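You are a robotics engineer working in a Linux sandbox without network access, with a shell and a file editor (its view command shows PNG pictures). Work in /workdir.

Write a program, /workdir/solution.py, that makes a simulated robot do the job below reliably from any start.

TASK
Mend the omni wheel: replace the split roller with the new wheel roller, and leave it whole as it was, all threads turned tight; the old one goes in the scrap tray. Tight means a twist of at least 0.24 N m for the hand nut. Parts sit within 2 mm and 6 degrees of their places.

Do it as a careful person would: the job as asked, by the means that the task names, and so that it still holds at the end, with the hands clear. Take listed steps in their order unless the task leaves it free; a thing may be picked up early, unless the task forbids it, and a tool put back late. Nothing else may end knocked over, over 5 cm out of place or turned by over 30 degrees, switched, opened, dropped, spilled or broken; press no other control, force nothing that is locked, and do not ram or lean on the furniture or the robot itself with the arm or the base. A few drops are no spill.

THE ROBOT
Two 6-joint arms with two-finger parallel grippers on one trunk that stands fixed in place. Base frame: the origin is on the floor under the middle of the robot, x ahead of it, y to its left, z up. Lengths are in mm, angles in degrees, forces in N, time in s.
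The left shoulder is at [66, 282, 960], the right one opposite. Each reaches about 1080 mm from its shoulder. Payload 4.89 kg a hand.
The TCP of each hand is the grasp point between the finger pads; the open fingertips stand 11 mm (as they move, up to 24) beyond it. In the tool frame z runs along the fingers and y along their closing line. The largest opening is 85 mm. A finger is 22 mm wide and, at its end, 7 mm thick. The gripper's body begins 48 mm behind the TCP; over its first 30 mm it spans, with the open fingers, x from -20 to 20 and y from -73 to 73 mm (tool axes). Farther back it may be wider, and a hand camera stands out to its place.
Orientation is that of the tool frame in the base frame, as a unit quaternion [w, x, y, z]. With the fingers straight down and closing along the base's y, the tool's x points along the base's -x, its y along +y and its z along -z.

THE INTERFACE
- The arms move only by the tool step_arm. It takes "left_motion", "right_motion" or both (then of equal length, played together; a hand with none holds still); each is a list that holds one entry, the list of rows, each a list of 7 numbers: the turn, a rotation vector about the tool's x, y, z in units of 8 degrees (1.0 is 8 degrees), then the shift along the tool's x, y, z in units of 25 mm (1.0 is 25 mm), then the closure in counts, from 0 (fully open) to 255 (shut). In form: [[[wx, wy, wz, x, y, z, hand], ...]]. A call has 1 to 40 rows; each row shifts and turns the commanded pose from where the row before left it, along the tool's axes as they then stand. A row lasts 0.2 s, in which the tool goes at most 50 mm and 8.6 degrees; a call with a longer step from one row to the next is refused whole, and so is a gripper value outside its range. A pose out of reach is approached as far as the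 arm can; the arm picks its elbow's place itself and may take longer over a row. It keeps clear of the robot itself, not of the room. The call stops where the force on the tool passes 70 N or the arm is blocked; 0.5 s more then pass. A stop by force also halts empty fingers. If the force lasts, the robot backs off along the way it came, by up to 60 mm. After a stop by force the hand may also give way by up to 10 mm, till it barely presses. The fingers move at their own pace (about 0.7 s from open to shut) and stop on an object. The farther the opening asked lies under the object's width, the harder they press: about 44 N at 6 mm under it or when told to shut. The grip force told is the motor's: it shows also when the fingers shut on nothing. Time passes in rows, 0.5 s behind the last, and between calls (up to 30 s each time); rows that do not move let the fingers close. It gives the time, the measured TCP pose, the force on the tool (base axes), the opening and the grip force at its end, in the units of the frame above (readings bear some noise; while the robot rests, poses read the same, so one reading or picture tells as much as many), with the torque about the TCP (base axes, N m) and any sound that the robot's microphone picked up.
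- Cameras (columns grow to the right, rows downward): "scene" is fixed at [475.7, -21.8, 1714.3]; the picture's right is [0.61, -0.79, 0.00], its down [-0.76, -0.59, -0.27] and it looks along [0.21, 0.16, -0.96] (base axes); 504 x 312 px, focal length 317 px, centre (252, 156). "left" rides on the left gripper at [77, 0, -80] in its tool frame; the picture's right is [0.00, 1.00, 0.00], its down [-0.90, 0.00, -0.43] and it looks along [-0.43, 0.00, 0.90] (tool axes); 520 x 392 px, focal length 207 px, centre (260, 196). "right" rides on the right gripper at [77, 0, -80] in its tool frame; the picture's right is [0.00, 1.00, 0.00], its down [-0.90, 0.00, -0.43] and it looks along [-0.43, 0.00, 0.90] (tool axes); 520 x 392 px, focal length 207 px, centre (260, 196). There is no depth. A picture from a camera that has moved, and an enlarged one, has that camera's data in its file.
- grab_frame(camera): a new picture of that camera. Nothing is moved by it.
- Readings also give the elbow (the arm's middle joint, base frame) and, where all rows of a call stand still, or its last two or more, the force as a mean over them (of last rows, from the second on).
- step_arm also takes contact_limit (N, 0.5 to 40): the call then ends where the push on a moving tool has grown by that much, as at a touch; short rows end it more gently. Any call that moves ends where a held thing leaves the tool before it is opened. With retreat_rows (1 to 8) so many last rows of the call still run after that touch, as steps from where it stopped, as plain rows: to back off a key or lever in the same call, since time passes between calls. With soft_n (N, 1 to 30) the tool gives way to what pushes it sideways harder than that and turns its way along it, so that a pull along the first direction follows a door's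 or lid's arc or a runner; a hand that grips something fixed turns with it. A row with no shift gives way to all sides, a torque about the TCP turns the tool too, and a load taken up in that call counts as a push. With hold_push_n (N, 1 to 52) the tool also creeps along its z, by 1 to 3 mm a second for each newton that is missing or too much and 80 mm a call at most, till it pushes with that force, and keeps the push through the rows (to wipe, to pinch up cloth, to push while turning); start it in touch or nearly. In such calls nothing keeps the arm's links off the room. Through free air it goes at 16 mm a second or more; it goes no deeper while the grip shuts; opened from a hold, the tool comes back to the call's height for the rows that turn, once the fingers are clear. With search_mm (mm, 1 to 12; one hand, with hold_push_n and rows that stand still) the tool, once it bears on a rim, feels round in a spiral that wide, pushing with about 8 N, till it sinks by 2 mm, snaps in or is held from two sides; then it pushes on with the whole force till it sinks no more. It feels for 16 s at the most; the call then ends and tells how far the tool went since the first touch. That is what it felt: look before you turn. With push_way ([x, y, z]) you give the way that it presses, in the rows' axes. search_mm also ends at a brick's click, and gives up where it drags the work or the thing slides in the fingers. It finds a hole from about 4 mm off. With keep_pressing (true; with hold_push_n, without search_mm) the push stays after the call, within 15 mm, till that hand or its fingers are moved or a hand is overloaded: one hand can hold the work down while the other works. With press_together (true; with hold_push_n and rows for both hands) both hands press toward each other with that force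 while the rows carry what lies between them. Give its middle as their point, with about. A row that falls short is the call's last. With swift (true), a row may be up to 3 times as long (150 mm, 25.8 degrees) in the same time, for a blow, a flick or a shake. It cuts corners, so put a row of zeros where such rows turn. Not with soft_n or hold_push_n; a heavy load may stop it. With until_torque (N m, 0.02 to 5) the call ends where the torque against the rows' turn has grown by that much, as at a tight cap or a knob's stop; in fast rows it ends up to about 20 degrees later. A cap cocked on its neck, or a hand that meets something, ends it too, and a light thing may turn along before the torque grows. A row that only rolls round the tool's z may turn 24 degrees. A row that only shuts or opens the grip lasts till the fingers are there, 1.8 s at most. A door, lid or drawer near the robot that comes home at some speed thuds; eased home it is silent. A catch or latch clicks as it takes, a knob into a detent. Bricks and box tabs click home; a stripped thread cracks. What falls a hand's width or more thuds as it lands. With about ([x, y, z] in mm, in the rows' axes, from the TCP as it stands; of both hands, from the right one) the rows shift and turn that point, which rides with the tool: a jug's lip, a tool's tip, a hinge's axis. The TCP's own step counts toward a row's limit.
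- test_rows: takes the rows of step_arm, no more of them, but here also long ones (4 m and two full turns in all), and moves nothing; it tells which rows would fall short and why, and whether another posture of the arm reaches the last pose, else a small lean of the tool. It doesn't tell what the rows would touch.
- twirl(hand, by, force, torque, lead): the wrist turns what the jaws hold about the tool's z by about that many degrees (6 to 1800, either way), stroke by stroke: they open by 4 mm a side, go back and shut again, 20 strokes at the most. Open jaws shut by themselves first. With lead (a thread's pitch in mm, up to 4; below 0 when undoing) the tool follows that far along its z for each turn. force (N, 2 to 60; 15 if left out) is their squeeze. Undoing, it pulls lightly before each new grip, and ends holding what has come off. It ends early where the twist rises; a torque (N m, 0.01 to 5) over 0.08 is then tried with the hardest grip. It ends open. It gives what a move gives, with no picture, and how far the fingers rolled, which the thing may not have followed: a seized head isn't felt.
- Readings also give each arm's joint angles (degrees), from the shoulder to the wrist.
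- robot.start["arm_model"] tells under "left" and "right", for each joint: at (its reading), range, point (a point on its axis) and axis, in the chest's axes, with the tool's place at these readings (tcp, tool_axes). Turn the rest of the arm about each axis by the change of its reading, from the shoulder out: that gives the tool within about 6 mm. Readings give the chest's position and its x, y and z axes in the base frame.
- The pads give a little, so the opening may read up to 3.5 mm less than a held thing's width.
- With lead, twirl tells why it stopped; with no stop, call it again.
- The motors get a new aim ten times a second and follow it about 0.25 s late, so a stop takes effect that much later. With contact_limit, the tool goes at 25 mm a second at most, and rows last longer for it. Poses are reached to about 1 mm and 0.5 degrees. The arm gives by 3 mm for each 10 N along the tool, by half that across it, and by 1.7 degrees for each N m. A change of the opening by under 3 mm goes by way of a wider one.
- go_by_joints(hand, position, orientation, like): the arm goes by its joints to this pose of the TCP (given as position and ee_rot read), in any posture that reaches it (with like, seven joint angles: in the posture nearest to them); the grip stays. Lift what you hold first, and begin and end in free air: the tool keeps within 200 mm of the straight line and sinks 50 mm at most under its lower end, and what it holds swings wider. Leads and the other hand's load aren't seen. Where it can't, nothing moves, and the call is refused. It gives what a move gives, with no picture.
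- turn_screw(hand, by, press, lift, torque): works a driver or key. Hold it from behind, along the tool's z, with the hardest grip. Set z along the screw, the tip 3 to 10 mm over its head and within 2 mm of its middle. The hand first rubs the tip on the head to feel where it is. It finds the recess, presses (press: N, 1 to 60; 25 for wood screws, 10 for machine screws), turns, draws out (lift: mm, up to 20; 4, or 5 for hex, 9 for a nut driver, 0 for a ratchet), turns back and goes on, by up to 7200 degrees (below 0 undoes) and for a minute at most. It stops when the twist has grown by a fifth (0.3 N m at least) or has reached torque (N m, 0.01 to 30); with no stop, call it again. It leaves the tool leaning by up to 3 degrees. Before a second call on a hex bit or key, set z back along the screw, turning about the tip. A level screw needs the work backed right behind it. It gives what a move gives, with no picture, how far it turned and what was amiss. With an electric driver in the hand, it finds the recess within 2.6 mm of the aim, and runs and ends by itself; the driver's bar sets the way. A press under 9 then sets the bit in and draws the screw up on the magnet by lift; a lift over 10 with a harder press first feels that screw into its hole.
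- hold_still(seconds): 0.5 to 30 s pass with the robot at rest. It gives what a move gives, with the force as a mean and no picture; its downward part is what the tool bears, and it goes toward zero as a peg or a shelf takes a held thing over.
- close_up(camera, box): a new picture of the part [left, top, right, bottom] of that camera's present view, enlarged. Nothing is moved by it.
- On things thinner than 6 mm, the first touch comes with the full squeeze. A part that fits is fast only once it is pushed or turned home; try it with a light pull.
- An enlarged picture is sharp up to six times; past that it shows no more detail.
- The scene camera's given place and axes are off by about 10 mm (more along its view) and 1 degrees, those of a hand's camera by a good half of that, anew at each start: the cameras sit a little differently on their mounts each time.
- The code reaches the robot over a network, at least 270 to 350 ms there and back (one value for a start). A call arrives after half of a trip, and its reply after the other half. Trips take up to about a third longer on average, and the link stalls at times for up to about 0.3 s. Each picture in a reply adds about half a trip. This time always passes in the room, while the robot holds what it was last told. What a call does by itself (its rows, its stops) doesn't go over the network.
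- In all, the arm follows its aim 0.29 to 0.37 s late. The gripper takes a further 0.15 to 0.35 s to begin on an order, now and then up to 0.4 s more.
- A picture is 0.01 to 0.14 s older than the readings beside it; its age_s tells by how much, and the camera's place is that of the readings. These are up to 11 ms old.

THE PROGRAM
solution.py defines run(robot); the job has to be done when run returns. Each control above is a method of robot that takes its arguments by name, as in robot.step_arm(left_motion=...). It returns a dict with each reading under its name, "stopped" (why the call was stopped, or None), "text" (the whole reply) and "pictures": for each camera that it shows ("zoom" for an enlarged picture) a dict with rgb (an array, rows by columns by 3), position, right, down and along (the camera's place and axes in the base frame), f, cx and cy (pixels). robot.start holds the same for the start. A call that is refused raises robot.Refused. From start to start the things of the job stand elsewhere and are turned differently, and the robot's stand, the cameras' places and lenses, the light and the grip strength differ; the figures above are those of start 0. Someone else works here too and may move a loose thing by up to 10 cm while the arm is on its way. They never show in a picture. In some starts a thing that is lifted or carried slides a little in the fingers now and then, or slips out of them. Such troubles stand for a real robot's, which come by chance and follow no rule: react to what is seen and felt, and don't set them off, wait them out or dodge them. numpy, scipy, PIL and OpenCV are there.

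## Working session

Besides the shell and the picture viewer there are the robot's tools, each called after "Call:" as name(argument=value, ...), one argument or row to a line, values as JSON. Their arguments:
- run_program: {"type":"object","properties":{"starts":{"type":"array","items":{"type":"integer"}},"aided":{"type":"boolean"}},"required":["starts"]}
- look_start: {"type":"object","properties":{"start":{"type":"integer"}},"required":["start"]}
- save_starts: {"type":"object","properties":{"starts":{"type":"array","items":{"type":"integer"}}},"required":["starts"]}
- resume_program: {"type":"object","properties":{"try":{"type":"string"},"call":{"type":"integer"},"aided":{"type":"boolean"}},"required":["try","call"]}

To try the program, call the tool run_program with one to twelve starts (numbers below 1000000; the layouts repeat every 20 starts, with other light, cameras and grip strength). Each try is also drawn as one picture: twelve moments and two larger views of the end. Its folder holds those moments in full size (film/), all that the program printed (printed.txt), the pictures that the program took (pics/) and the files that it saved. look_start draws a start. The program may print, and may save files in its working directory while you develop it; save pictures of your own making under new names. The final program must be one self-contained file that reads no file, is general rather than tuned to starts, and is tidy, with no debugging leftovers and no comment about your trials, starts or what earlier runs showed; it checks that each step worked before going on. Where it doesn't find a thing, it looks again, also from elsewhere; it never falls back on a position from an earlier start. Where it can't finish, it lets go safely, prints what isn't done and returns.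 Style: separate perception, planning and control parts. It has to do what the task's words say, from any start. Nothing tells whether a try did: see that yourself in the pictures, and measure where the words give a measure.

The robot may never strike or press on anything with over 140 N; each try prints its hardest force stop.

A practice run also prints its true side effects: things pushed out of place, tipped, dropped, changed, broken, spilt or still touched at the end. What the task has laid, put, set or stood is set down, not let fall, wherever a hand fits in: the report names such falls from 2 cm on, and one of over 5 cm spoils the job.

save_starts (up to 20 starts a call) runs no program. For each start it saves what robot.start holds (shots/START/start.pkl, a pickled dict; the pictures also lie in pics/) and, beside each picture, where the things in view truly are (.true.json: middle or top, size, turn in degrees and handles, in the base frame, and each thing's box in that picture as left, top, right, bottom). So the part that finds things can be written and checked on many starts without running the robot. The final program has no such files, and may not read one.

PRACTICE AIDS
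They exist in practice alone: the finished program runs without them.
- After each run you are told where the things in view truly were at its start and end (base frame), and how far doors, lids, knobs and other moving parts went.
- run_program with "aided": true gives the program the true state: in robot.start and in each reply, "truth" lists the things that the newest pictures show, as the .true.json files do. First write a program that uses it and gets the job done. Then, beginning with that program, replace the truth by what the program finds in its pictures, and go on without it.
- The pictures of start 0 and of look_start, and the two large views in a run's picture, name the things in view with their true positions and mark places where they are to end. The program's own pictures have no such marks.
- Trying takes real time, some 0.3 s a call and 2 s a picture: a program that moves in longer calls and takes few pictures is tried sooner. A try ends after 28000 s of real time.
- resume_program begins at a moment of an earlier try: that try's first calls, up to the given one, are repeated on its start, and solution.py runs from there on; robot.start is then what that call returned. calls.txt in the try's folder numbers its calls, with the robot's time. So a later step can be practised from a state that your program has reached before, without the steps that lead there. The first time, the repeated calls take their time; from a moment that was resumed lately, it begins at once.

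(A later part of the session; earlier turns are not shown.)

Call:
run_program(
  starts=[124,125,126,127,128,129,130,131,132,133,134,135],
)

```text
start 124: the program ran to its end; ended at 790 s after 346 calls; force stops 0; side effects: none; picture: runs/038_start124/film.png
truly, at the start (base frame, mm): wheel roller middle [607.0, 6.0, 764.0], turned -45.0 degrees; wheel roller middle [651.0, -13.0, 764.0], turned 0.0 degrees; wheel roller middle [694.0, 6.0, 764.0], turned 45.0 degrees; wheel roller middle [713.0, 49.0, 764.0], turned 90.0 degrees; wheel roller middle [694.0, 93.0, 764.0], turned 135.0 degrees; wheel roller middle [651.0, 111.0, 764.0], turned 180.0 degrees; wheel roller middle [607.0, 93.0, 764.0], turned -135.0 degrees; wheel roller middle [809.0, 108.0, 757.0], turned -142.0 degrees; wheel cover middle [651.0, 49.0, 776.0], turned -135.0 degrees; drive sprocket middle [651.0, 49.0, 793.0], turned -135.0 degrees; hand nut middle [651.0, 49.0, 808.0], turned -135.0 degrees; hub cap middle [651.0, 49.0, 824.0], turned -135.0 degrees; split roller middle [589.0, 49.0, 764.0], turned -90.0 degrees; omni scrap top [469.0, -17.0, 744.0], turned -108.0 degrees; wheel leaflet middle [930.0, -138.0, 873.0], turned -135.0 degrees; scrap tray middle [469.0, -17.0, 753.0], turned -108.0 degrees
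truly, at the end (base frame, mm): wheel roller middle [607.0, 6.0, 764.0], turned -45.0 degrees; wheel roller middle [651.0, -12.0, 764.0], turned 0.0 degrees; wheel roller middle [695.0, 6.0, 764.0], turned 45.0 degrees; wheel roller middle [713.0, 50.0, 764.0], turned 90.0 degrees; wheel roller middle [694.0, 94.0, 764.0], turned 135.0 degrees; wheel roller middle [651.0, 112.0, 764.0], turned 180.0 degrees; wheel roller middle [607.0, 94.0, 764.0], turned -135.0 degrees; wheel roller middle [589.0, 50.0, 764.0], turned 91.0 degrees; wheel cover middle [650.0, 50.0, 776.0], turned -135.0 degrees; drive sprocket middle [650.0, 50.0, 793.0], turned -135.0 degrees; hand nut middle [651.0, 50.0, 808.0], turned -56.0 degrees; hub cap middle [651.0, 50.0, 824.0], turned -33.0 degrees; split roller middle [465.0, -15.0, 755.0], turned -18.0 degrees; omni scrap top [469.0, -17.0, 744.0], turned -108.0 degrees
done: find the wheel, the new roller and the tray
done: take off the hub cap
done: take off the hand nut
done: take off the sprocket
done: take off the cover
done: put the split roller in the scrap tray
done: fit the new roller
done: put back the cover
done: put back the sprocket
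done: screw the hand nut tight
done: push on the hub cap
done: check the wheel and the tray

start 125: the program ran to its end; ended at 763 s after 339 calls; force stops 0; side effects: none; picture: runs/038_start125/film.png
truly, at the start (base frame, mm): wheel roller middle [536.0, 6.0, 764.0], turned -45.0 degrees; wheel roller middle [580.0, -13.0, 764.0], turned 0.0 degrees; wheel roller middle [624.0, 6.0, 764.0], turned 45.0 degrees; wheel roller middle [642.0, 49.0, 764.0], turned 90.0 degrees; wheel roller middle [624.0, 93.0, 764.0], turned 135.0 degrees; wheel roller middle [580.0, 111.0, 764.0], turned 180.0 degrees; wheel roller middle [536.0, 93.0, 764.0], turned -135.0 degrees; wheel roller middle [597.0, 229.0, 757.0], turned -164.0 degrees; wheel cover middle [580.0, 49.0, 776.0], turned -135.0 degrees; drive sprocket middle [580.0, 49.0, 793.0], turned -135.0 degrees; hand nut middle [580.0, 49.0, 808.0], turned -135.0 degrees; hub cap middle [580.0, 49.0, 824.0], turned -135.0 degrees; split roller middle [518.0, 49.0, 764.0], turned -90.0 degrees; omni scrap top [497.0, 166.0, 744.0], turned 38.0 degrees; roller cradle middle [597.0, 228.0, 749.0], turned -164.0 degrees; wheel hub middle [580.0, 49.0, 789.0], turned -135.0 degrees
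truly, at the end (base frame, mm): wheel roller middle [536.0, 6.0, 764.0], turned -45.0 degrees; wheel roller middle [580.0, -12.0, 764.0], turned 0.0 degrees; wheel roller middle [624.0, 6.0, 764.0], turned 45.0 degrees; wheel roller middle [642.0, 49.0, 764.0], turned 90.0 degrees; wheel roller middle [624.0, 93.0, 764.0], turned 135.0 degrees; wheel roller middle [580.0, 112.0, 764.0], turned 180.0 degrees; wheel roller middle [536.0, 94.0, 764.0], turned -135.0 degrees; wheel roller middle [518.0, 50.0, 764.0], turned 90.0 degrees; wheel cover middle [580.0, 49.0, 776.0], turned -135.0 degrees; drive sprocket middle [580.0, 49.0, 793.0], turned -136.0 degrees; hand nut middle [580.0, 49.0, 808.0], turned -63.0 degrees; hub cap middle [580.0, 49.0, 824.0], turned -46.0 degrees; split roller middle [495.0, 168.0, 755.0], turned -54.0 degrees; omni scrap top [497.0, 166.0, 744.0], turned 38.0 degrees; scrap tray middle [497.0, 166.0, 753.0], turned 38.0 degrees; roller cradle middle [597.0, 228.0, 749.0], turned -164.0 degrees
done: find the wheel, the new roller and the tray
done: take off the hub cap
done: take off the hand nut
done: take off the sprocket
done: take off the cover
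done: put the split roller in the scrap tray
done: fit the new roller
done: put back the cover
done: put back the sprocket
done: screw the hand nut tight
done: push on the hub cap
done: check the wheel and the tray

start 126: the program ran to its end; ended at 808 s after 344 calls; force stops 0; side effects: none; picture: runs/038_start126/film.png
truly, at the start (base frame, mm): wheel roller middle [501.0, 41.0, 764.0], turned -45.0 degrees; wheel roller middle [544.0, 23.0, 764.0], turned 0.0 degrees; wheel roller middle [588.0, 41.0, 764.0], turned 45.0 degrees; wheel roller middle [606.0, 85.0, 764.0], turned 90.0 degrees; wheel roller middle [588.0, 129.0, 764.0], turned 135.0 degrees; wheel roller middle [544.0, 147.0, 764.0], turned 180.0 degrees; wheel roller middle [501.0, 129.0, 764.0], turned -135.0 degrees; wheel roller middle [609.0, 239.0, 757.0], turned -126.0 degrees; wheel cover middle [544.0, 85.0, 776.0], turned -135.0 degrees; drive sprocket middle [544.0, 85.0, 793.0], turned -135.0 degrees; hand nut middle [544.0, 85.0, 808.0], turned -135.0 degrees; hub cap middle [544.0, 85.0, 824.0], turned -135.0 degrees; split roller middle [482.0, 85.0, 764.0], turned -90.0 degrees; omni scrap top [379.0, -5.0, 744.0], turned -159.0 degrees; scrap tray middle [379.0, -5.0, 753.0], turned -159.0 degrees; wheel hub middle [544.0, 85.0, 789.0], turned -135.0 degrees
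truly, at the end (base frame, mm): wheel roller middle [501.0, 41.0, 764.0], turned -45.0 degrees; wheel roller middle [545.0, 23.0, 764.0], turned 0.0 degrees; wheel roller middle [589.0, 41.0, 764.0], turned 45.0 degrees; wheel roller middle [607.0, 85.0, 764.0], turned 90.0 degrees; wheel roller middle [589.0, 129.0, 764.0], turned 135.0 degrees; wheel roller middle [545.0, 147.0, 764.0], turned -180.0 degrees; wheel roller middle [501.0, 129.0, 764.0], turned -135.0 degrees; wheel roller middle [483.0, 85.0, 764.0], turned 90.0 degrees; wheel cover middle [544.0, 85.0, 776.0], turned -135.0 degrees; drive sprocket middle [545.0, 85.0, 793.0], turned -135.0 degrees; hand nut middle [545.0, 85.0, 808.0], turned -58.0 degrees; hub cap middle [545.0, 85.0, 824.0], turned -44.0 degrees; split roller middle [377.0, 2.0, 755.0], turned -66.0 degrees; omni scrap top [379.0, -4.0, 744.0], turned -159.0 degrees; roller cradle middle [610.0, 238.0, 749.0], turned -126.0 degrees
done: find the wheel, the new roller and the tray
done: take off the hub cap
done: take off the hand nut
done: take off the sprocket
done: take off the cover
done: put the split roller in the scrap tray
done: fit the new roller
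done: put back the cover
done: put back the sprocket
done: screw the hand nut tight
done: push on the hub cap
done: check the wheel and the tray

start 127: the program ran to its end; ended at 822 s after 349 calls; force stops 0; side effects: none; picture: runs/038_start127/film.png
truly, at the start (base frame, mm): wheel roller middle [571.0, -30.0, 764.0], turned -45.0 degrees; wheel roller middle [615.0, -48.0, 764.0], turned 0.0 degrees; wheel roller middle [659.0, -30.0, 764.0], turned 45.0 degrees; wheel roller middle [677.0, 14.0, 764.0], turned 90.0 degrees; wheel roller middle [659.0, 58.0, 764.0], turned 135.0 degrees; wheel roller middle [615.0, 76.0, 764.0], turned 180.0 degrees; wheel roller middle [571.0, 58.0, 764.0], turned -135.0 degrees; wheel roller middle [684.0, 161.0, 757.0], turned -159.0 degrees; wheel cover middle [615.0, 14.0, 776.0], turned -135.0 degrees; drive sprocket middle [615.0, 14.0, 793.0], turned -135.0 degrees; hand nut middle [615.0, 14.0, 808.0], turned -135.0 degrees; hub cap middle [615.0, 14.0, 824.0], turned -135.0 degrees; split roller middle [553.0, 14.0, 764.0], turned -90.0 degrees; omni scrap top [623.0, -190.0, 744.0], turned -160.0 degrees; scrap tray middle [623.0, -190.0, 753.0], turned -160.0 degrees; roller cradle middle [684.0, 161.0, 749.0], turned -159.0 degrees
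truly, at the end (base frame, mm): wheel roller middle [572.0, -30.0, 764.0], turned -45.0 degrees; wheel roller middle [616.0, -47.0, 764.0], turned 0.0 degrees; wheel roller middle [659.0, -29.0, 764.0], turned 45.0 degrees; wheel roller middle [677.0, 15.0, 764.0], turned 90.0 degrees; wheel roller middle [658.0, 59.0, 764.0], turned 135.0 degrees; wheel roller middle [614.0, 76.0, 764.0], turned -180.0 degrees; wheel roller middle [571.0, 58.0, 764.0], turned -135.0 degrees; wheel roller middle [553.0, 14.0, 764.0], turned 91.0 degrees; wheel cover middle [615.0, 14.0, 776.0], turned -135.0 degrees; drive sprocket middle [615.0, 14.0, 793.0], turned -135.0 degrees; hand nut middle [615.0, 14.0, 808.0], turned -60.0 degrees; hub cap middle [615.0, 14.0, 824.0], turned -49.0 degrees; split roller middle [622.0, -184.0, 755.0], turned -66.0 degrees; omni scrap top [623.0, -190.0, 744.0], turned -160.0 degrees
done: find the wheel, the new roller and the tray
done: take off the hub cap
done: take off the hand nut
done: take off the sprocket
done: take off the cover
done: put the split roller in the scrap tray
done: fit the new roller
done: put back the cover
done: put back the sprocket
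done: screw the hand nut tight
done: push on the hub cap
done: check the wheel and the tray

start 128: the program ran to its end; ended at 812 s after 341 calls; force stops 0; side effects: none; picture: runs/038_start128/film.png
truly, at the start (base frame, mm): wheel roller middle [571.0, 41.0, 764.0], turned -45.0 degrees; wheel roller middle [615.0, 23.0, 764.0], turned 0.0 degrees; wheel roller middle [659.0, 41.0, 764.0], turned 45.0 degrees; wheel roller middle [677.0, 85.0, 764.0], turned 90.0 degrees; wheel roller middle [659.0, 129.0, 764.0], turned 135.0 degrees; wheel roller middle [615.0, 147.0, 764.0], turned -180.0 degrees; wheel roller middle [571.0, 129.0, 764.0], turned -135.0 degrees; wheel roller middle [778.0, 112.0, 757.0], turned -172.0 degrees; wheel cover middle [615.0, 85.0, 776.0], turned -135.0 degrees; drive sprocket middle [615.0, 85.0, 793.0], turned -135.0 degrees; hand nut middle [615.0, 85.0, 808.0], turned -135.0 degrees; hub cap middle [615.0, 85.0, 824.0], turned -135.0 degrees; split roller middle [553.0, 85.0, 764.0], turned -90.0 degrees; omni scrap top [460.0, -16.0, 744.0], turned 163.0 degrees; wheel leaflet middle [905.0, -22.0, 873.0], turned -136.0 degrees; wheel hub middle [615.0, 85.0, 789.0], turned -135.0 degrees
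truly, at the end (base frame, mm): wheel roller middle [572.0, 41.0, 764.0], turned -45.0 degrees; wheel roller middle [616.0, 23.0, 764.0], turned 0.0 degrees; wheel roller middle [659.0, 41.0, 764.0], turned 45.0 degrees; wheel roller middle [677.0, 85.0, 764.0], turned 90.0 degrees; wheel roller middle [659.0, 129.0, 764.0], turned 135.0 degrees; wheel roller middle [616.0, 147.0, 764.0], turned 180.0 degrees; wheel roller middle [571.0, 129.0, 764.0], turned -135.0 degrees; wheel roller middle [553.0, 85.0, 764.0], turned 90.0 degrees; wheel cover middle [615.0, 85.0, 776.0], turned -135.0 degrees; drive sprocket middle [615.0, 85.0, 793.0], turned -135.0 degrees; hand nut middle [615.0, 85.0, 808.0], turned -54.0 degrees; hub cap middle [615.0, 85.0, 824.0], turned -31.0 degrees; split roller middle [458.0, -15.0, 755.0], turned -102.0 degrees; omni scrap top [461.0, -16.0, 744.0], turned 163.0 degrees
done: find the wheel, the new roller and the tray
done: take off the hub cap
done: take off the hand nut
done: take off the sprocket
done: take off the cover
done: put the split roller in the scrap tray
done: fit the new roller
done: put back the cover
done: put back the sprocket
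done: screw the hand nut tight
done: push on the hub cap
done: check the wheel and the tray

start 129: the program ran to its end; ended at 810 s after 345 calls; force stops 0; side effects: none; picture: runs/038_start129/film.png
truly, at the start (base frame, mm): wheel roller middle [642.0, 41.0, 764.0], turned -45.0 degrees; wheel roller middle [686.0, 23.0, 764.0], turned 0.0 degrees; wheel roller middle [730.0, 41.0, 764.0], turned 45.0 degrees; wheel roller middle [748.0, 85.0, 764.0], turned 90.0 degrees; wheel roller middle [730.0, 129.0, 764.0], turned 135.0 degrees; wheel roller middle [686.0, 147.0, 764.0], turned 180.0 degrees; wheel roller middle [642.0, 129.0, 764.0], turned -135.0 degrees; wheel roller middle [813.0, 162.0, 757.0], turned -126.0 degrees; wheel cover middle [686.0, 85.0, 776.0], turned -135.0 degrees; drive sprocket middle [686.0, 85.0, 793.0], turned -135.0 degrees; hand nut middle [686.0, 85.0, 808.0], turned -135.0 degrees; hub cap middle [686.0, 85.0, 824.0], turned -135.0 degrees; split roller middle [624.0, 85.0, 764.0], turned -90.0 degrees; omni scrap top [562.0, -52.0, 744.0], turned -132.0 degrees; scrap tray middle [562.0, -52.0, 753.0], turned -132.0 degrees; wheel hub middle [686.0, 85.0, 789.0], turned -135.0 degrees
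truly, at the end (base frame, mm): wheel roller middle [642.0, 41.0, 764.0], turned -45.0 degrees; wheel roller middle [685.0, 23.0, 764.0], turned 0.0 degrees; wheel roller middle [729.0, 41.0, 764.0], turned 45.0 degrees; wheel roller middle [748.0, 84.0, 764.0], turned 90.0 degrees; wheel roller middle [730.0, 128.0, 764.0], turned 135.0 degrees; wheel roller middle [686.0, 147.0, 764.0], turned -180.0 degrees; wheel roller middle [642.0, 129.0, 764.0], turned -135.0 degrees; wheel roller middle [624.0, 85.0, 764.0], turned 90.0 degrees; wheel cover middle [686.0, 85.0, 776.0], turned -135.0 degrees; drive sprocket middle [686.0, 85.0, 793.0], turned -136.0 degrees; hand nut middle [686.0, 85.0, 808.0], turned -53.0 degrees; hub cap middle [686.0, 85.0, 824.0], turned -34.0 degrees; split roller middle [556.0, -46.0, 755.0], turned -42.0 degrees; omni scrap top [562.0, -52.0, 744.0], turned -132.0 degrees
done: find the wheel, the new roller and the tray
done: take off the hub cap
done: take off the hand nut
done: take off the sprocket
done: take off the cover
done: put the split roller in the scrap tray
done: fit the new roller
done: put back the cover
done: put back the sprocket
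done: screw the hand nut tight
done: push on the hub cap
done: check the wheel and the tray

start 130: the program ran to its end; ended at 768 s after 343 calls; force stops 0; side effects: none; picture: runs/038_start130/film.png
truly, at the start (base frame, mm): wheel roller middle [501.0, 41.0, 764.0], turned -45.0 degrees; wheel roller middle [544.0, 23.0, 764.0], turned 0.0 degrees; wheel roller middle [588.0, 41.0, 764.0], turned 45.0 degrees; wheel roller middle [606.0, 85.0, 764.0], turned 90.0 degrees; wheel roller middle [588.0, 129.0, 764.0], turned 135.0 degrees; wheel roller middle [544.0, 147.0, 764.0], turned 180.0 degrees; wheel roller middle [501.0, 129.0, 764.0], turned -135.0 degrees; wheel roller middle [638.0, 165.0, 757.0], turned -118.0 degrees; wheel cover middle [544.0, 85.0, 776.0], turned -135.0 degrees; drive sprocket middle [544.0, 85.0, 793.0], turned -135.0 degrees; hand nut middle [544.0, 85.0, 808.0], turned -135.0 degrees; hub cap middle [544.0, 85.0, 824.0], turned -135.0 degrees; split roller middle [482.0, 85.0, 764.0], turned -90.0 degrees; omni scrap top [395.0, -2.0, 744.0], turned 148.0 degrees; wheel leaflet middle [753.0, -155.0, 873.0], turned -121.0 degrees; folded t-shirt middle [786.0, 323.0, 771.0], turned -134.0 degrees
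truly, at the end (base frame, mm): wheel roller middle [500.0, 41.0, 764.0], turned -45.0 degrees; wheel roller middle [545.0, 23.0, 764.0], turned 0.0 degrees; wheel roller middle [589.0, 42.0, 764.0], turned 45.0 degrees; wheel roller middle [607.0, 86.0, 764.0], turned 90.0 degrees; wheel roller middle [588.0, 129.0, 764.0], turned 135.0 degrees; wheel roller middle [545.0, 147.0, 764.0], turned -180.0 degrees; wheel roller middle [501.0, 129.0, 764.0], turned -135.0 degrees; wheel roller middle [482.0, 85.0, 764.0], turned 90.0 degrees; wheel cover middle [545.0, 85.0, 776.0], turned -135.0 degrees; drive sprocket middle [544.0, 85.0, 793.0], turned -135.0 degrees; hand nut middle [544.0, 85.0, 808.0], turned -56.0 degrees; hub cap middle [544.0, 85.0, 824.0], turned -55.0 degrees; split roller middle [380.0, 8.0, 755.0], turned -126.0 degrees; omni scrap top [395.0, -2.0, 744.0], turned 148.0 degrees
done: find the wheel, the new roller and the tray
done: take off the hub cap
done: take off the hand nut
done: take off the sprocket
done: take off the cover
done: put the split roller in the scrap tray
done: fit the new roller
done: put back the cover
done: put back the sprocket
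done: screw the hand nut tight
done: push on the hub cap
done: check the wheel and the tray

start 131: the program ran to its end; ended at 823 s after 353 calls; force stops 0; side effects: none; picture: runs/038_start131/film.png
truly, at the start (base frame, mm): wheel roller middle [607.0, 6.0, 764.0], turned -45.0 degrees; wheel roller middle [651.0, -13.0, 764.0], turned 0.0 degrees; wheel roller middle [694.0, 6.0, 764.0], turned 45.0 degrees; wheel roller middle [713.0, 49.0, 764.0], turned 90.0 degrees; wheel roller middle [694.0, 93.0, 764.0], turned 135.0 degrees; wheel roller middle [651.0, 111.0, 764.0], turned 180.0 degrees; wheel roller middle [607.0, 93.0, 764.0], turned -135.0 degrees; wheel roller middle [604.0, 162.0, 757.0], turned -150.0 degrees; wheel cover middle [651.0, 49.0, 776.0], turned -135.0 degrees; drive sprocket middle [651.0, 49.0, 793.0], turned -135.0 degrees; hand nut middle [651.0, 49.0, 808.0], turned -135.0 degrees; hub cap middle [651.0, 49.0, 824.0], turned -135.0 degrees; split roller middle [589.0, 49.0, 764.0], turned -90.0 degrees; omni scrap top [538.0, -61.0, 744.0], turned -118.0 degrees; roller cradle middle [604.0, 161.0, 749.0], turned -150.0 degrees; scrap tray middle [538.0, -61.0, 753.0], turned -118.0 degrees
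truly, at the end (base frame, mm): wheel roller middle [606.0, 6.0, 764.0], turned -45.0 degrees; wheel roller middle [650.0, -12.0, 764.0], turned 0.0 degrees; wheel roller middle [694.0, 6.0, 764.0], turned 45.0 degrees; wheel roller middle [712.0, 50.0, 764.0], turned 90.0 degrees; wheel roller middle [694.0, 94.0, 764.0], turned 135.0 degrees; wheel roller middle [650.0, 112.0, 764.0], turned -180.0 degrees; wheel roller middle [606.0, 93.0, 764.0], turned -135.0 degrees; wheel roller middle [588.0, 49.0, 764.0], turned 90.0 degrees; wheel cover middle [650.0, 50.0, 776.0], turned -135.0 degrees; drive sprocket middle [650.0, 50.0, 793.0], turned -135.0 degrees; hand nut middle [650.0, 50.0, 808.0], turned -56.0 degrees; hub cap middle [650.0, 50.0, 824.0], turned -47.0 degrees; split roller middle [531.0, -57.0, 755.0], turned -30.0 degrees; omni scrap top [537.0, -61.0, 744.0], turned -118.0 degrees
done: find the wheel, the new roller and the tray
done: take off the hub cap
done: take off the hand nut
done: take off the sprocket
done: take off the cover
done: put the split roller in the scrap tray
done: fit the new roller
done: put back the cover
done: put back the sprocket
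done: screw the hand nut tight
done: push on the hub cap
done: check the wheel and the tray

start 132: the program ran to its end; ended at 814 s after 348 calls; force stops 0; side effects: none; picture: runs/038_start132/film.png
truly, at the start (base frame, mm): wheel roller middle [536.0, 76.0, 764.0], turned -45.0 degrees; wheel roller middle [580.0, 58.0, 764.0], turned 0.0 degrees; wheel roller middle [624.0, 76.0, 764.0], turned 45.0 degrees; wheel roller middle [642.0, 120.0, 764.0], turned 90.0 degrees; wheel roller middle [624.0, 164.0, 764.0], turned 135.0 degrees; wheel roller middle [580.0, 182.0, 764.0], turned 180.0 degrees; wheel roller middle [536.0, 164.0, 764.0], turned -135.0 degrees; wheel roller middle [645.0, 227.0, 757.0], turned -142.0 degrees; wheel cover middle [580.0, 120.0, 776.0], turned -135.0 degrees; drive sprocket middle [580.0, 120.0, 793.0], turned -135.0 degrees; hand nut middle [580.0, 120.0, 808.0], turned -135.0 degrees; hub cap middle [580.0, 120.0, 824.0], turned -135.0 degrees; split roller middle [518.0, 120.0, 764.0], turned -90.0 degrees; omni scrap top [467.0, -34.0, 744.0], turned -145.0 degrees; wheel leaflet middle [804.0, -76.0, 873.0], turned -141.0 degrees; scrap tray middle [467.0, -34.0, 753.0], turned -145.0 degrees
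truly, at the end (base frame, mm): wheel roller middle [536.0, 76.0, 764.0], turned -45.0 degrees; wheel roller middle [580.0, 59.0, 764.0], turned 0.0 degrees; wheel roller middle [624.0, 77.0, 764.0], turned 45.0 degrees; wheel roller middle [642.0, 121.0, 764.0], turned 90.0 degrees; wheel roller middle [623.0, 164.0, 764.0], turned 135.0 degrees; wheel roller middle [580.0, 183.0, 764.0], turned -180.0 degrees; wheel roller middle [536.0, 164.0, 764.0], turned -135.0 degrees; wheel roller middle [518.0, 120.0, 764.0], turned 90.0 degrees; wheel cover middle [580.0, 120.0, 776.0], turned -135.0 degrees; drive sprocket middle [580.0, 120.0, 793.0], turned -135.0 degrees; hand nut middle [580.0, 120.0, 808.0], turned -52.0 degrees; hub cap middle [580.0, 120.0, 824.0], turned -36.0 degrees; split roller middle [465.0, -30.0, 755.0], turned -54.0 degrees; omni scrap top [466.0, -34.0, 744.0], turned -145.0 degrees; roller cradle middle [646.0, 226.0, 749.0], turned -142.0 degrees
done: find the wheel, the new roller and the tray
done: take off the hub cap
done: take off the hand nut
done: take off the sprocket
done: take off the cover
done: put the split roller in the scrap tray
done: fit the new roller
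done: put back the cover
done: put back the sprocket
done: screw the hand nut tight
done: push on the hub cap
done: check the wheel and the tray

start 133: the program ran to its end; ended at 862 s after 362 calls; force stops 0; side effects: none; picture: runs/038_start133/film.png
truly, at the start (base frame, mm): wheel roller middle [483.0, -325.0, 764.0], turned -90.0 degrees; wheel roller middle [501.0, -369.0, 764.0], turned -45.0 degrees; wheel roller middle [545.0, -387.0, 764.0], turned 0.0 degrees; wheel roller middle [589.0, -369.0, 764.0], turned 45.0 degrees; wheel roller middle [607.0, -325.0, 764.0], turned 90.0 degrees; wheel roller middle [589.0, -281.0, 764.0], turned 135.0 degrees; wheel roller middle [545.0, -263.0, 764.0], turned -180.0 degrees; wheel roller middle [711.0, -401.0, 757.0], turned -143.0 degrees; wheel cover middle [545.0, -325.0, 776.0], turned -180.0 degrees; drive sprocket middle [545.0, -325.0, 793.0], turned -180.0 degrees; hand nut middle [545.0, -325.0, 808.0], turned -180.0 degrees; hub cap middle [545.0, -325.0, 824.0], turned -180.0 degrees; split roller middle [501.0, -281.0, 764.0], turned -135.0 degrees; omni scrap top [384.0, -285.0, 744.0], turned 150.0 degrees; wheel leaflet middle [502.0, -671.0, 873.0], turned 178.0 degrees; wheel hub middle [545.0, -325.0, 789.0], turned -180.0 degrees
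truly, at the end (base frame, mm): wheel roller middle [483.0, -325.0, 764.0], turned -90.0 degrees; wheel roller middle [502.0, -369.0, 764.0], turned -45.0 degrees; wheel roller middle [545.0, -387.0, 764.0], turned 0.0 degrees; wheel roller middle [589.0, -369.0, 764.0], turned 45.0 degrees; wheel roller middle [607.0, -325.0, 764.0], turned 90.0 degrees; wheel roller middle [589.0, -281.0, 764.0], turned 135.0 degrees; wheel roller middle [545.0, -263.0, 764.0], turned 180.0 degrees; wheel roller middle [501.0, -281.0, 764.0], turned -135.0 degrees; wheel cover middle [545.0, -325.0, 776.0], turned -180.0 degrees; drive sprocket middle [545.0, -325.0, 793.0], turned 180.0 degrees; hand nut middle [545.0, -325.0, 808.0], turned -102.0 degrees; hub cap middle [545.0, -325.0, 824.0], turned 77.0 degrees; split roller middle [380.0, -283.0, 755.0], turned -123.0 degrees; omni scrap top [384.0, -285.0, 744.0], turned 150.0 degrees; wheel hub middle [545.0, -325.0, 789.0], turned 180.0 degrees; scrap tray middle [384.0, -285.0, 753.0], turned 150.0 degrees
done: find the wheel, the new roller and the tray
done: take off the hub cap
done: take off the hand nut
done: take off the sprocket
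done: take off the cover
done: put the split roller in the scrap tray
done: fit the new roller
done: put back the cover
done: put back the sprocket
done: screw the hand nut tight
done: push on the hub cap
done: check the wheel and the tray

start 134: the program ran to its end; ended at 837 s after 337 calls; force stops 0; side effects: none; picture: runs/038_start134/film.png
truly, at the start (base frame, mm): wheel roller middle [677.0, 6.0, 764.0], turned -45.0 degrees; wheel roller middle [721.0, -13.0, 764.0], turned 0.0 degrees; wheel roller middle [765.0, 6.0, 764.0], turned 45.0 degrees; wheel roller middle [783.0, 49.0, 764.0], turned 90.0 degrees; wheel roller middle [765.0, 93.0, 764.0], turned 135.0 degrees; wheel roller middle [721.0, 111.0, 764.0], turned 180.0 degrees; wheel roller middle [677.0, 93.0, 764.0], turned -135.0 degrees; wheel roller middle [814.0, 194.0, 757.0], turned -134.0 degrees; wheel cover middle [721.0, 49.0, 776.0], turned -135.0 degrees; drive sprocket middle [721.0, 49.0, 793.0], turned -135.0 degrees; hand nut middle [721.0, 49.0, 808.0], turned -135.0 degrees; hub cap middle [721.0, 49.0, 824.0], turned -135.0 degrees; split roller middle [659.0, 49.0, 764.0], turned -90.0 degrees; omni scrap top [530.0, -10.0, 744.0], turned -125.0 degrees; scrap tray middle [530.0, -10.0, 753.0], turned -125.0 degrees; wheel hub middle [721.0, 49.0, 789.0], turned -135.0 degrees
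truly, at the end (base frame, mm): wheel roller middle [677.0, 6.0, 764.0], turned -45.0 degrees; wheel roller middle [721.0, -12.0, 764.0], turned 0.0 degrees; wheel roller middle [765.0, 5.0, 764.0], turned 45.0 degrees; wheel roller middle [783.0, 49.0, 764.0], turned 90.0 degrees; wheel roller middle [765.0, 93.0, 764.0], turned 135.0 degrees; wheel roller middle [722.0, 112.0, 764.0], turned 180.0 degrees; wheel roller middle [678.0, 94.0, 764.0], turned -135.0 degrees; wheel roller middle [660.0, 50.0, 764.0], turned 90.0 degrees; wheel cover middle [721.0, 50.0, 776.0], turned -135.0 degrees; drive sprocket middle [721.0, 50.0, 793.0], turned -135.0 degrees; hand nut middle [721.0, 50.0, 808.0], turned -54.0 degrees; hub cap middle [721.0, 50.0, 824.0], turned -33.0 degrees; split roller middle [523.0, -6.0, 755.0], turned -30.0 degrees; omni scrap top [530.0, -10.0, 744.0], turned -125.0 degrees
done: find the wheel, the new roller and the tray
done: take off the hub cap
done: take off the hand nut
done: take off the sprocket
done: take off the cover
done: put the split roller in the scrap tray
done: fit the new roller
done: put back the cover
done: put back the sprocket
done: screw the hand nut tight
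done: push on the hub cap
done: check the wheel and the tray

start 135: the program ran to its end; ended at 802 s after 346 calls; force stops 0; side effects: none; picture: runs/038_start135/film.png
truly, at the start (base frame, mm): wheel roller middle [571.0, 41.0, 764.0], turned -45.0 degrees; wheel roller middle [615.0, 23.0, 764.0], turned 0.0 degrees; wheel roller middle [659.0, 41.0, 764.0], turned 45.0 degrees; wheel roller middle [677.0, 85.0, 764.0], turned 90.0 degrees; wheel roller middle [659.0, 129.0, 764.0], turned 135.0 degrees; wheel roller middle [615.0, 147.0, 764.0], turned 180.0 degrees; wheel roller middle [571.0, 129.0, 764.0], turned -135.0 degrees; wheel roller middle [549.0, 193.0, 757.0], turned -148.0 degrees; wheel cover middle [615.0, 85.0, 776.0], turned -135.0 degrees; drive sprocket middle [615.0, 85.0, 793.0], turned -135.0 degrees; hand nut middle [615.0, 85.0, 808.0], turned -135.0 degrees; hub cap middle [615.0, 85.0, 824.0], turned -135.0 degrees; split roller middle [553.0, 85.0, 764.0], turned -90.0 degrees; omni scrap top [528.0, -64.0, 744.0], turned -154.0 degrees; roller cradle middle [549.0, 193.0, 749.0], turned -148.0 degrees; wheel hub middle [615.0, 85.0, 789.0], turned -135.0 degrees
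truly, at the end (base frame, mm): wheel roller middle [572.0, 40.0, 764.0], turned -45.0 degrees; wheel roller middle [615.0, 22.0, 764.0], turned 0.0 degrees; wheel roller middle [659.0, 41.0, 764.0], turned 45.0 degrees; wheel roller middle [677.0, 85.0, 764.0], turned 90.0 degrees; wheel roller middle [659.0, 129.0, 764.0], turned 136.0 degrees; wheel roller middle [615.0, 147.0, 764.0], turned -180.0 degrees; wheel roller middle [571.0, 129.0, 764.0], turned -135.0 degrees; wheel roller middle [553.0, 85.0, 764.0], turned 91.0 degrees; wheel cover middle [615.0, 85.0, 776.0], turned -135.0 degrees; drive sprocket middle [615.0, 85.0, 793.0], turned -135.0 degrees; hand nut middle [615.0, 85.0, 808.0], turned -55.0 degrees; hub cap middle [615.0, 85.0, 824.0], turned -51.0 degrees; split roller middle [525.0, -62.0, 755.0], turned -66.0 degrees; omni scrap top [528.0, -64.0, 744.0], turned -154.0 degrees; roller cradle middle [549.0, 193.0, 749.0], turned -148.0 degrees
done: find the wheel, the new roller and the tray
done: take off the hub cap
done: take off the hand nut
done: take off the sprocket
done: take off the cover
done: put the split roller in the scrap tray
done: fit the new roller
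done: put back the cover
done: put back the sprocket
done: screw the hand nut tight
done: push on the hub cap
done: check the wheel and the tray
```

View /workdir/runs/038_start133/film.png

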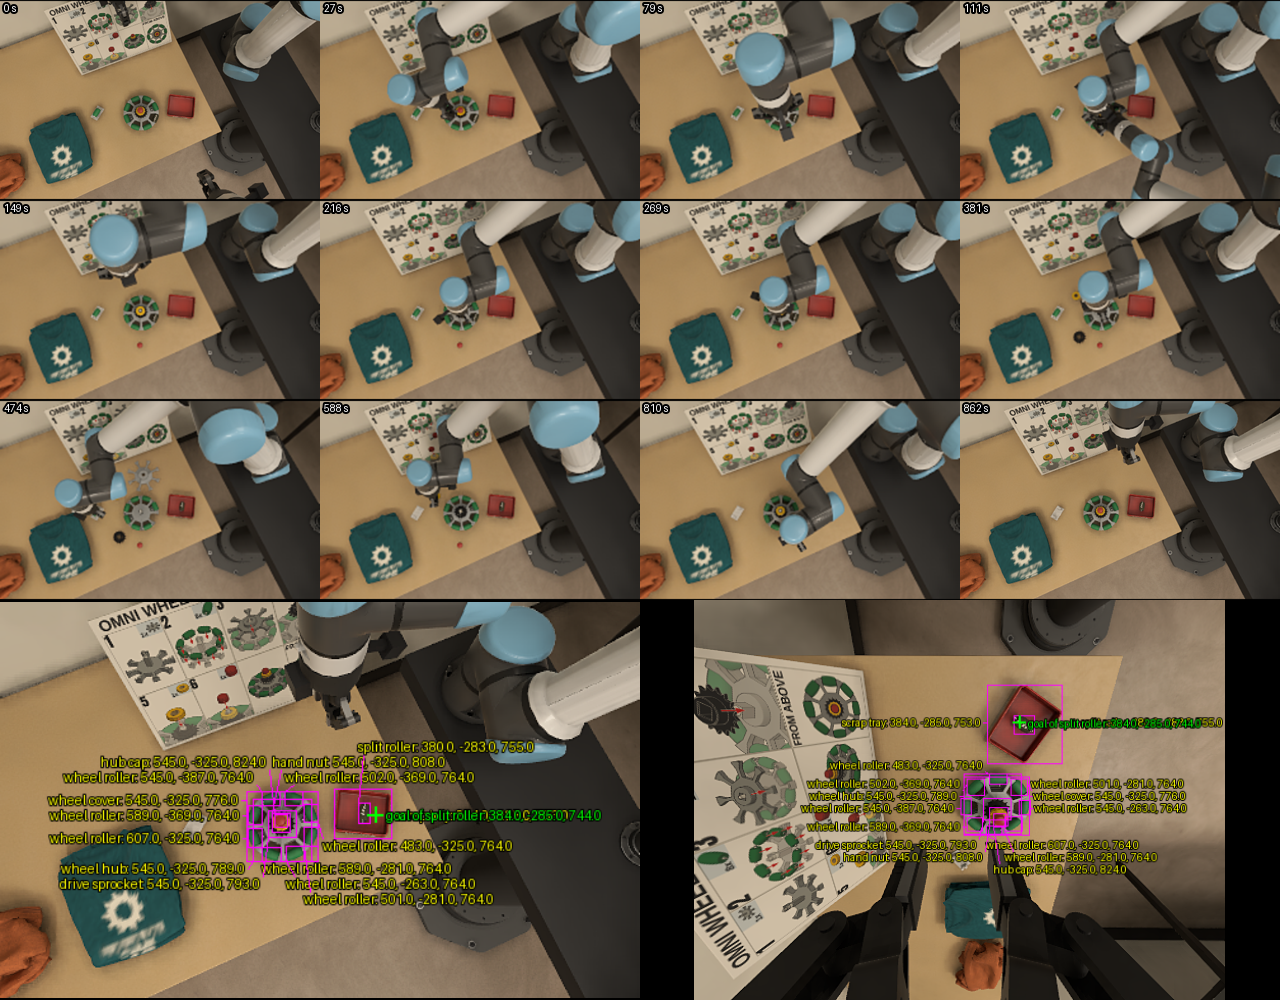

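```bash
cd /workdir && rm -rf good_038 && mkdir good_038 && cp -r src solution.py good_038/; ls runs/038_start133 runs/038_start133/film; sed -n 285,325p runs/038_start133/calls.txt | cut -c1-220
```

```text
runs/038_start133:
calls.txt
film
film.png
pics
printed.txt
solution.py

runs/038_start133/film:
00_0s.png
01_27s.png
02_79s.png
03_111s.png
04_149s.png
05_216s.png
06_269s.png
07_381s.png
08_474s.png
09_588s.png
10_810s.png
11_862s.png
285 682.2 s step_arm
286 683.9 s step_arm
287 690.0 s step_arm
288 691.8 s step_arm
289 693.3 s step_arm
290 697.2 s step_arm
291 698.3 s step_arm
292 699.4 s step_arm
293 701.1 s step_arm
294 707.6 s step_arm
295 709.3 s step_arm
296 710.9 s step_arm
297 714.7 s step_arm
298 715.9 s step_arm
299 718.0 s step_arm
300 724.1 s step_arm
301 725.8 s step_arm
302 727.4 s step_arm
303 731.2 s step_arm
304 732.3 s step_arm
305 734.4 s step_arm
306 736.8 s step_arm
307 738.2 s step_arm
308 739.5 s step_arm
309 740.9 s step_arm
310 742.1 s step_arm
311 743.5 s step_arm
312 744.8 s step_arm
313 745.2 s close_up
314 747.1 s step_arm
315 747.4 s close_up
316 748.9 s step_arm
317 749.2 s close_up
318 751.2 s step_arm
319 752.7 s step_arm
320 755.8 s step_arm
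321 756.2 s close_up
322 760.2 s step_arm
323 760.5 s close_up
324 766.6 s step_arm
325 767.0 s close_up
```

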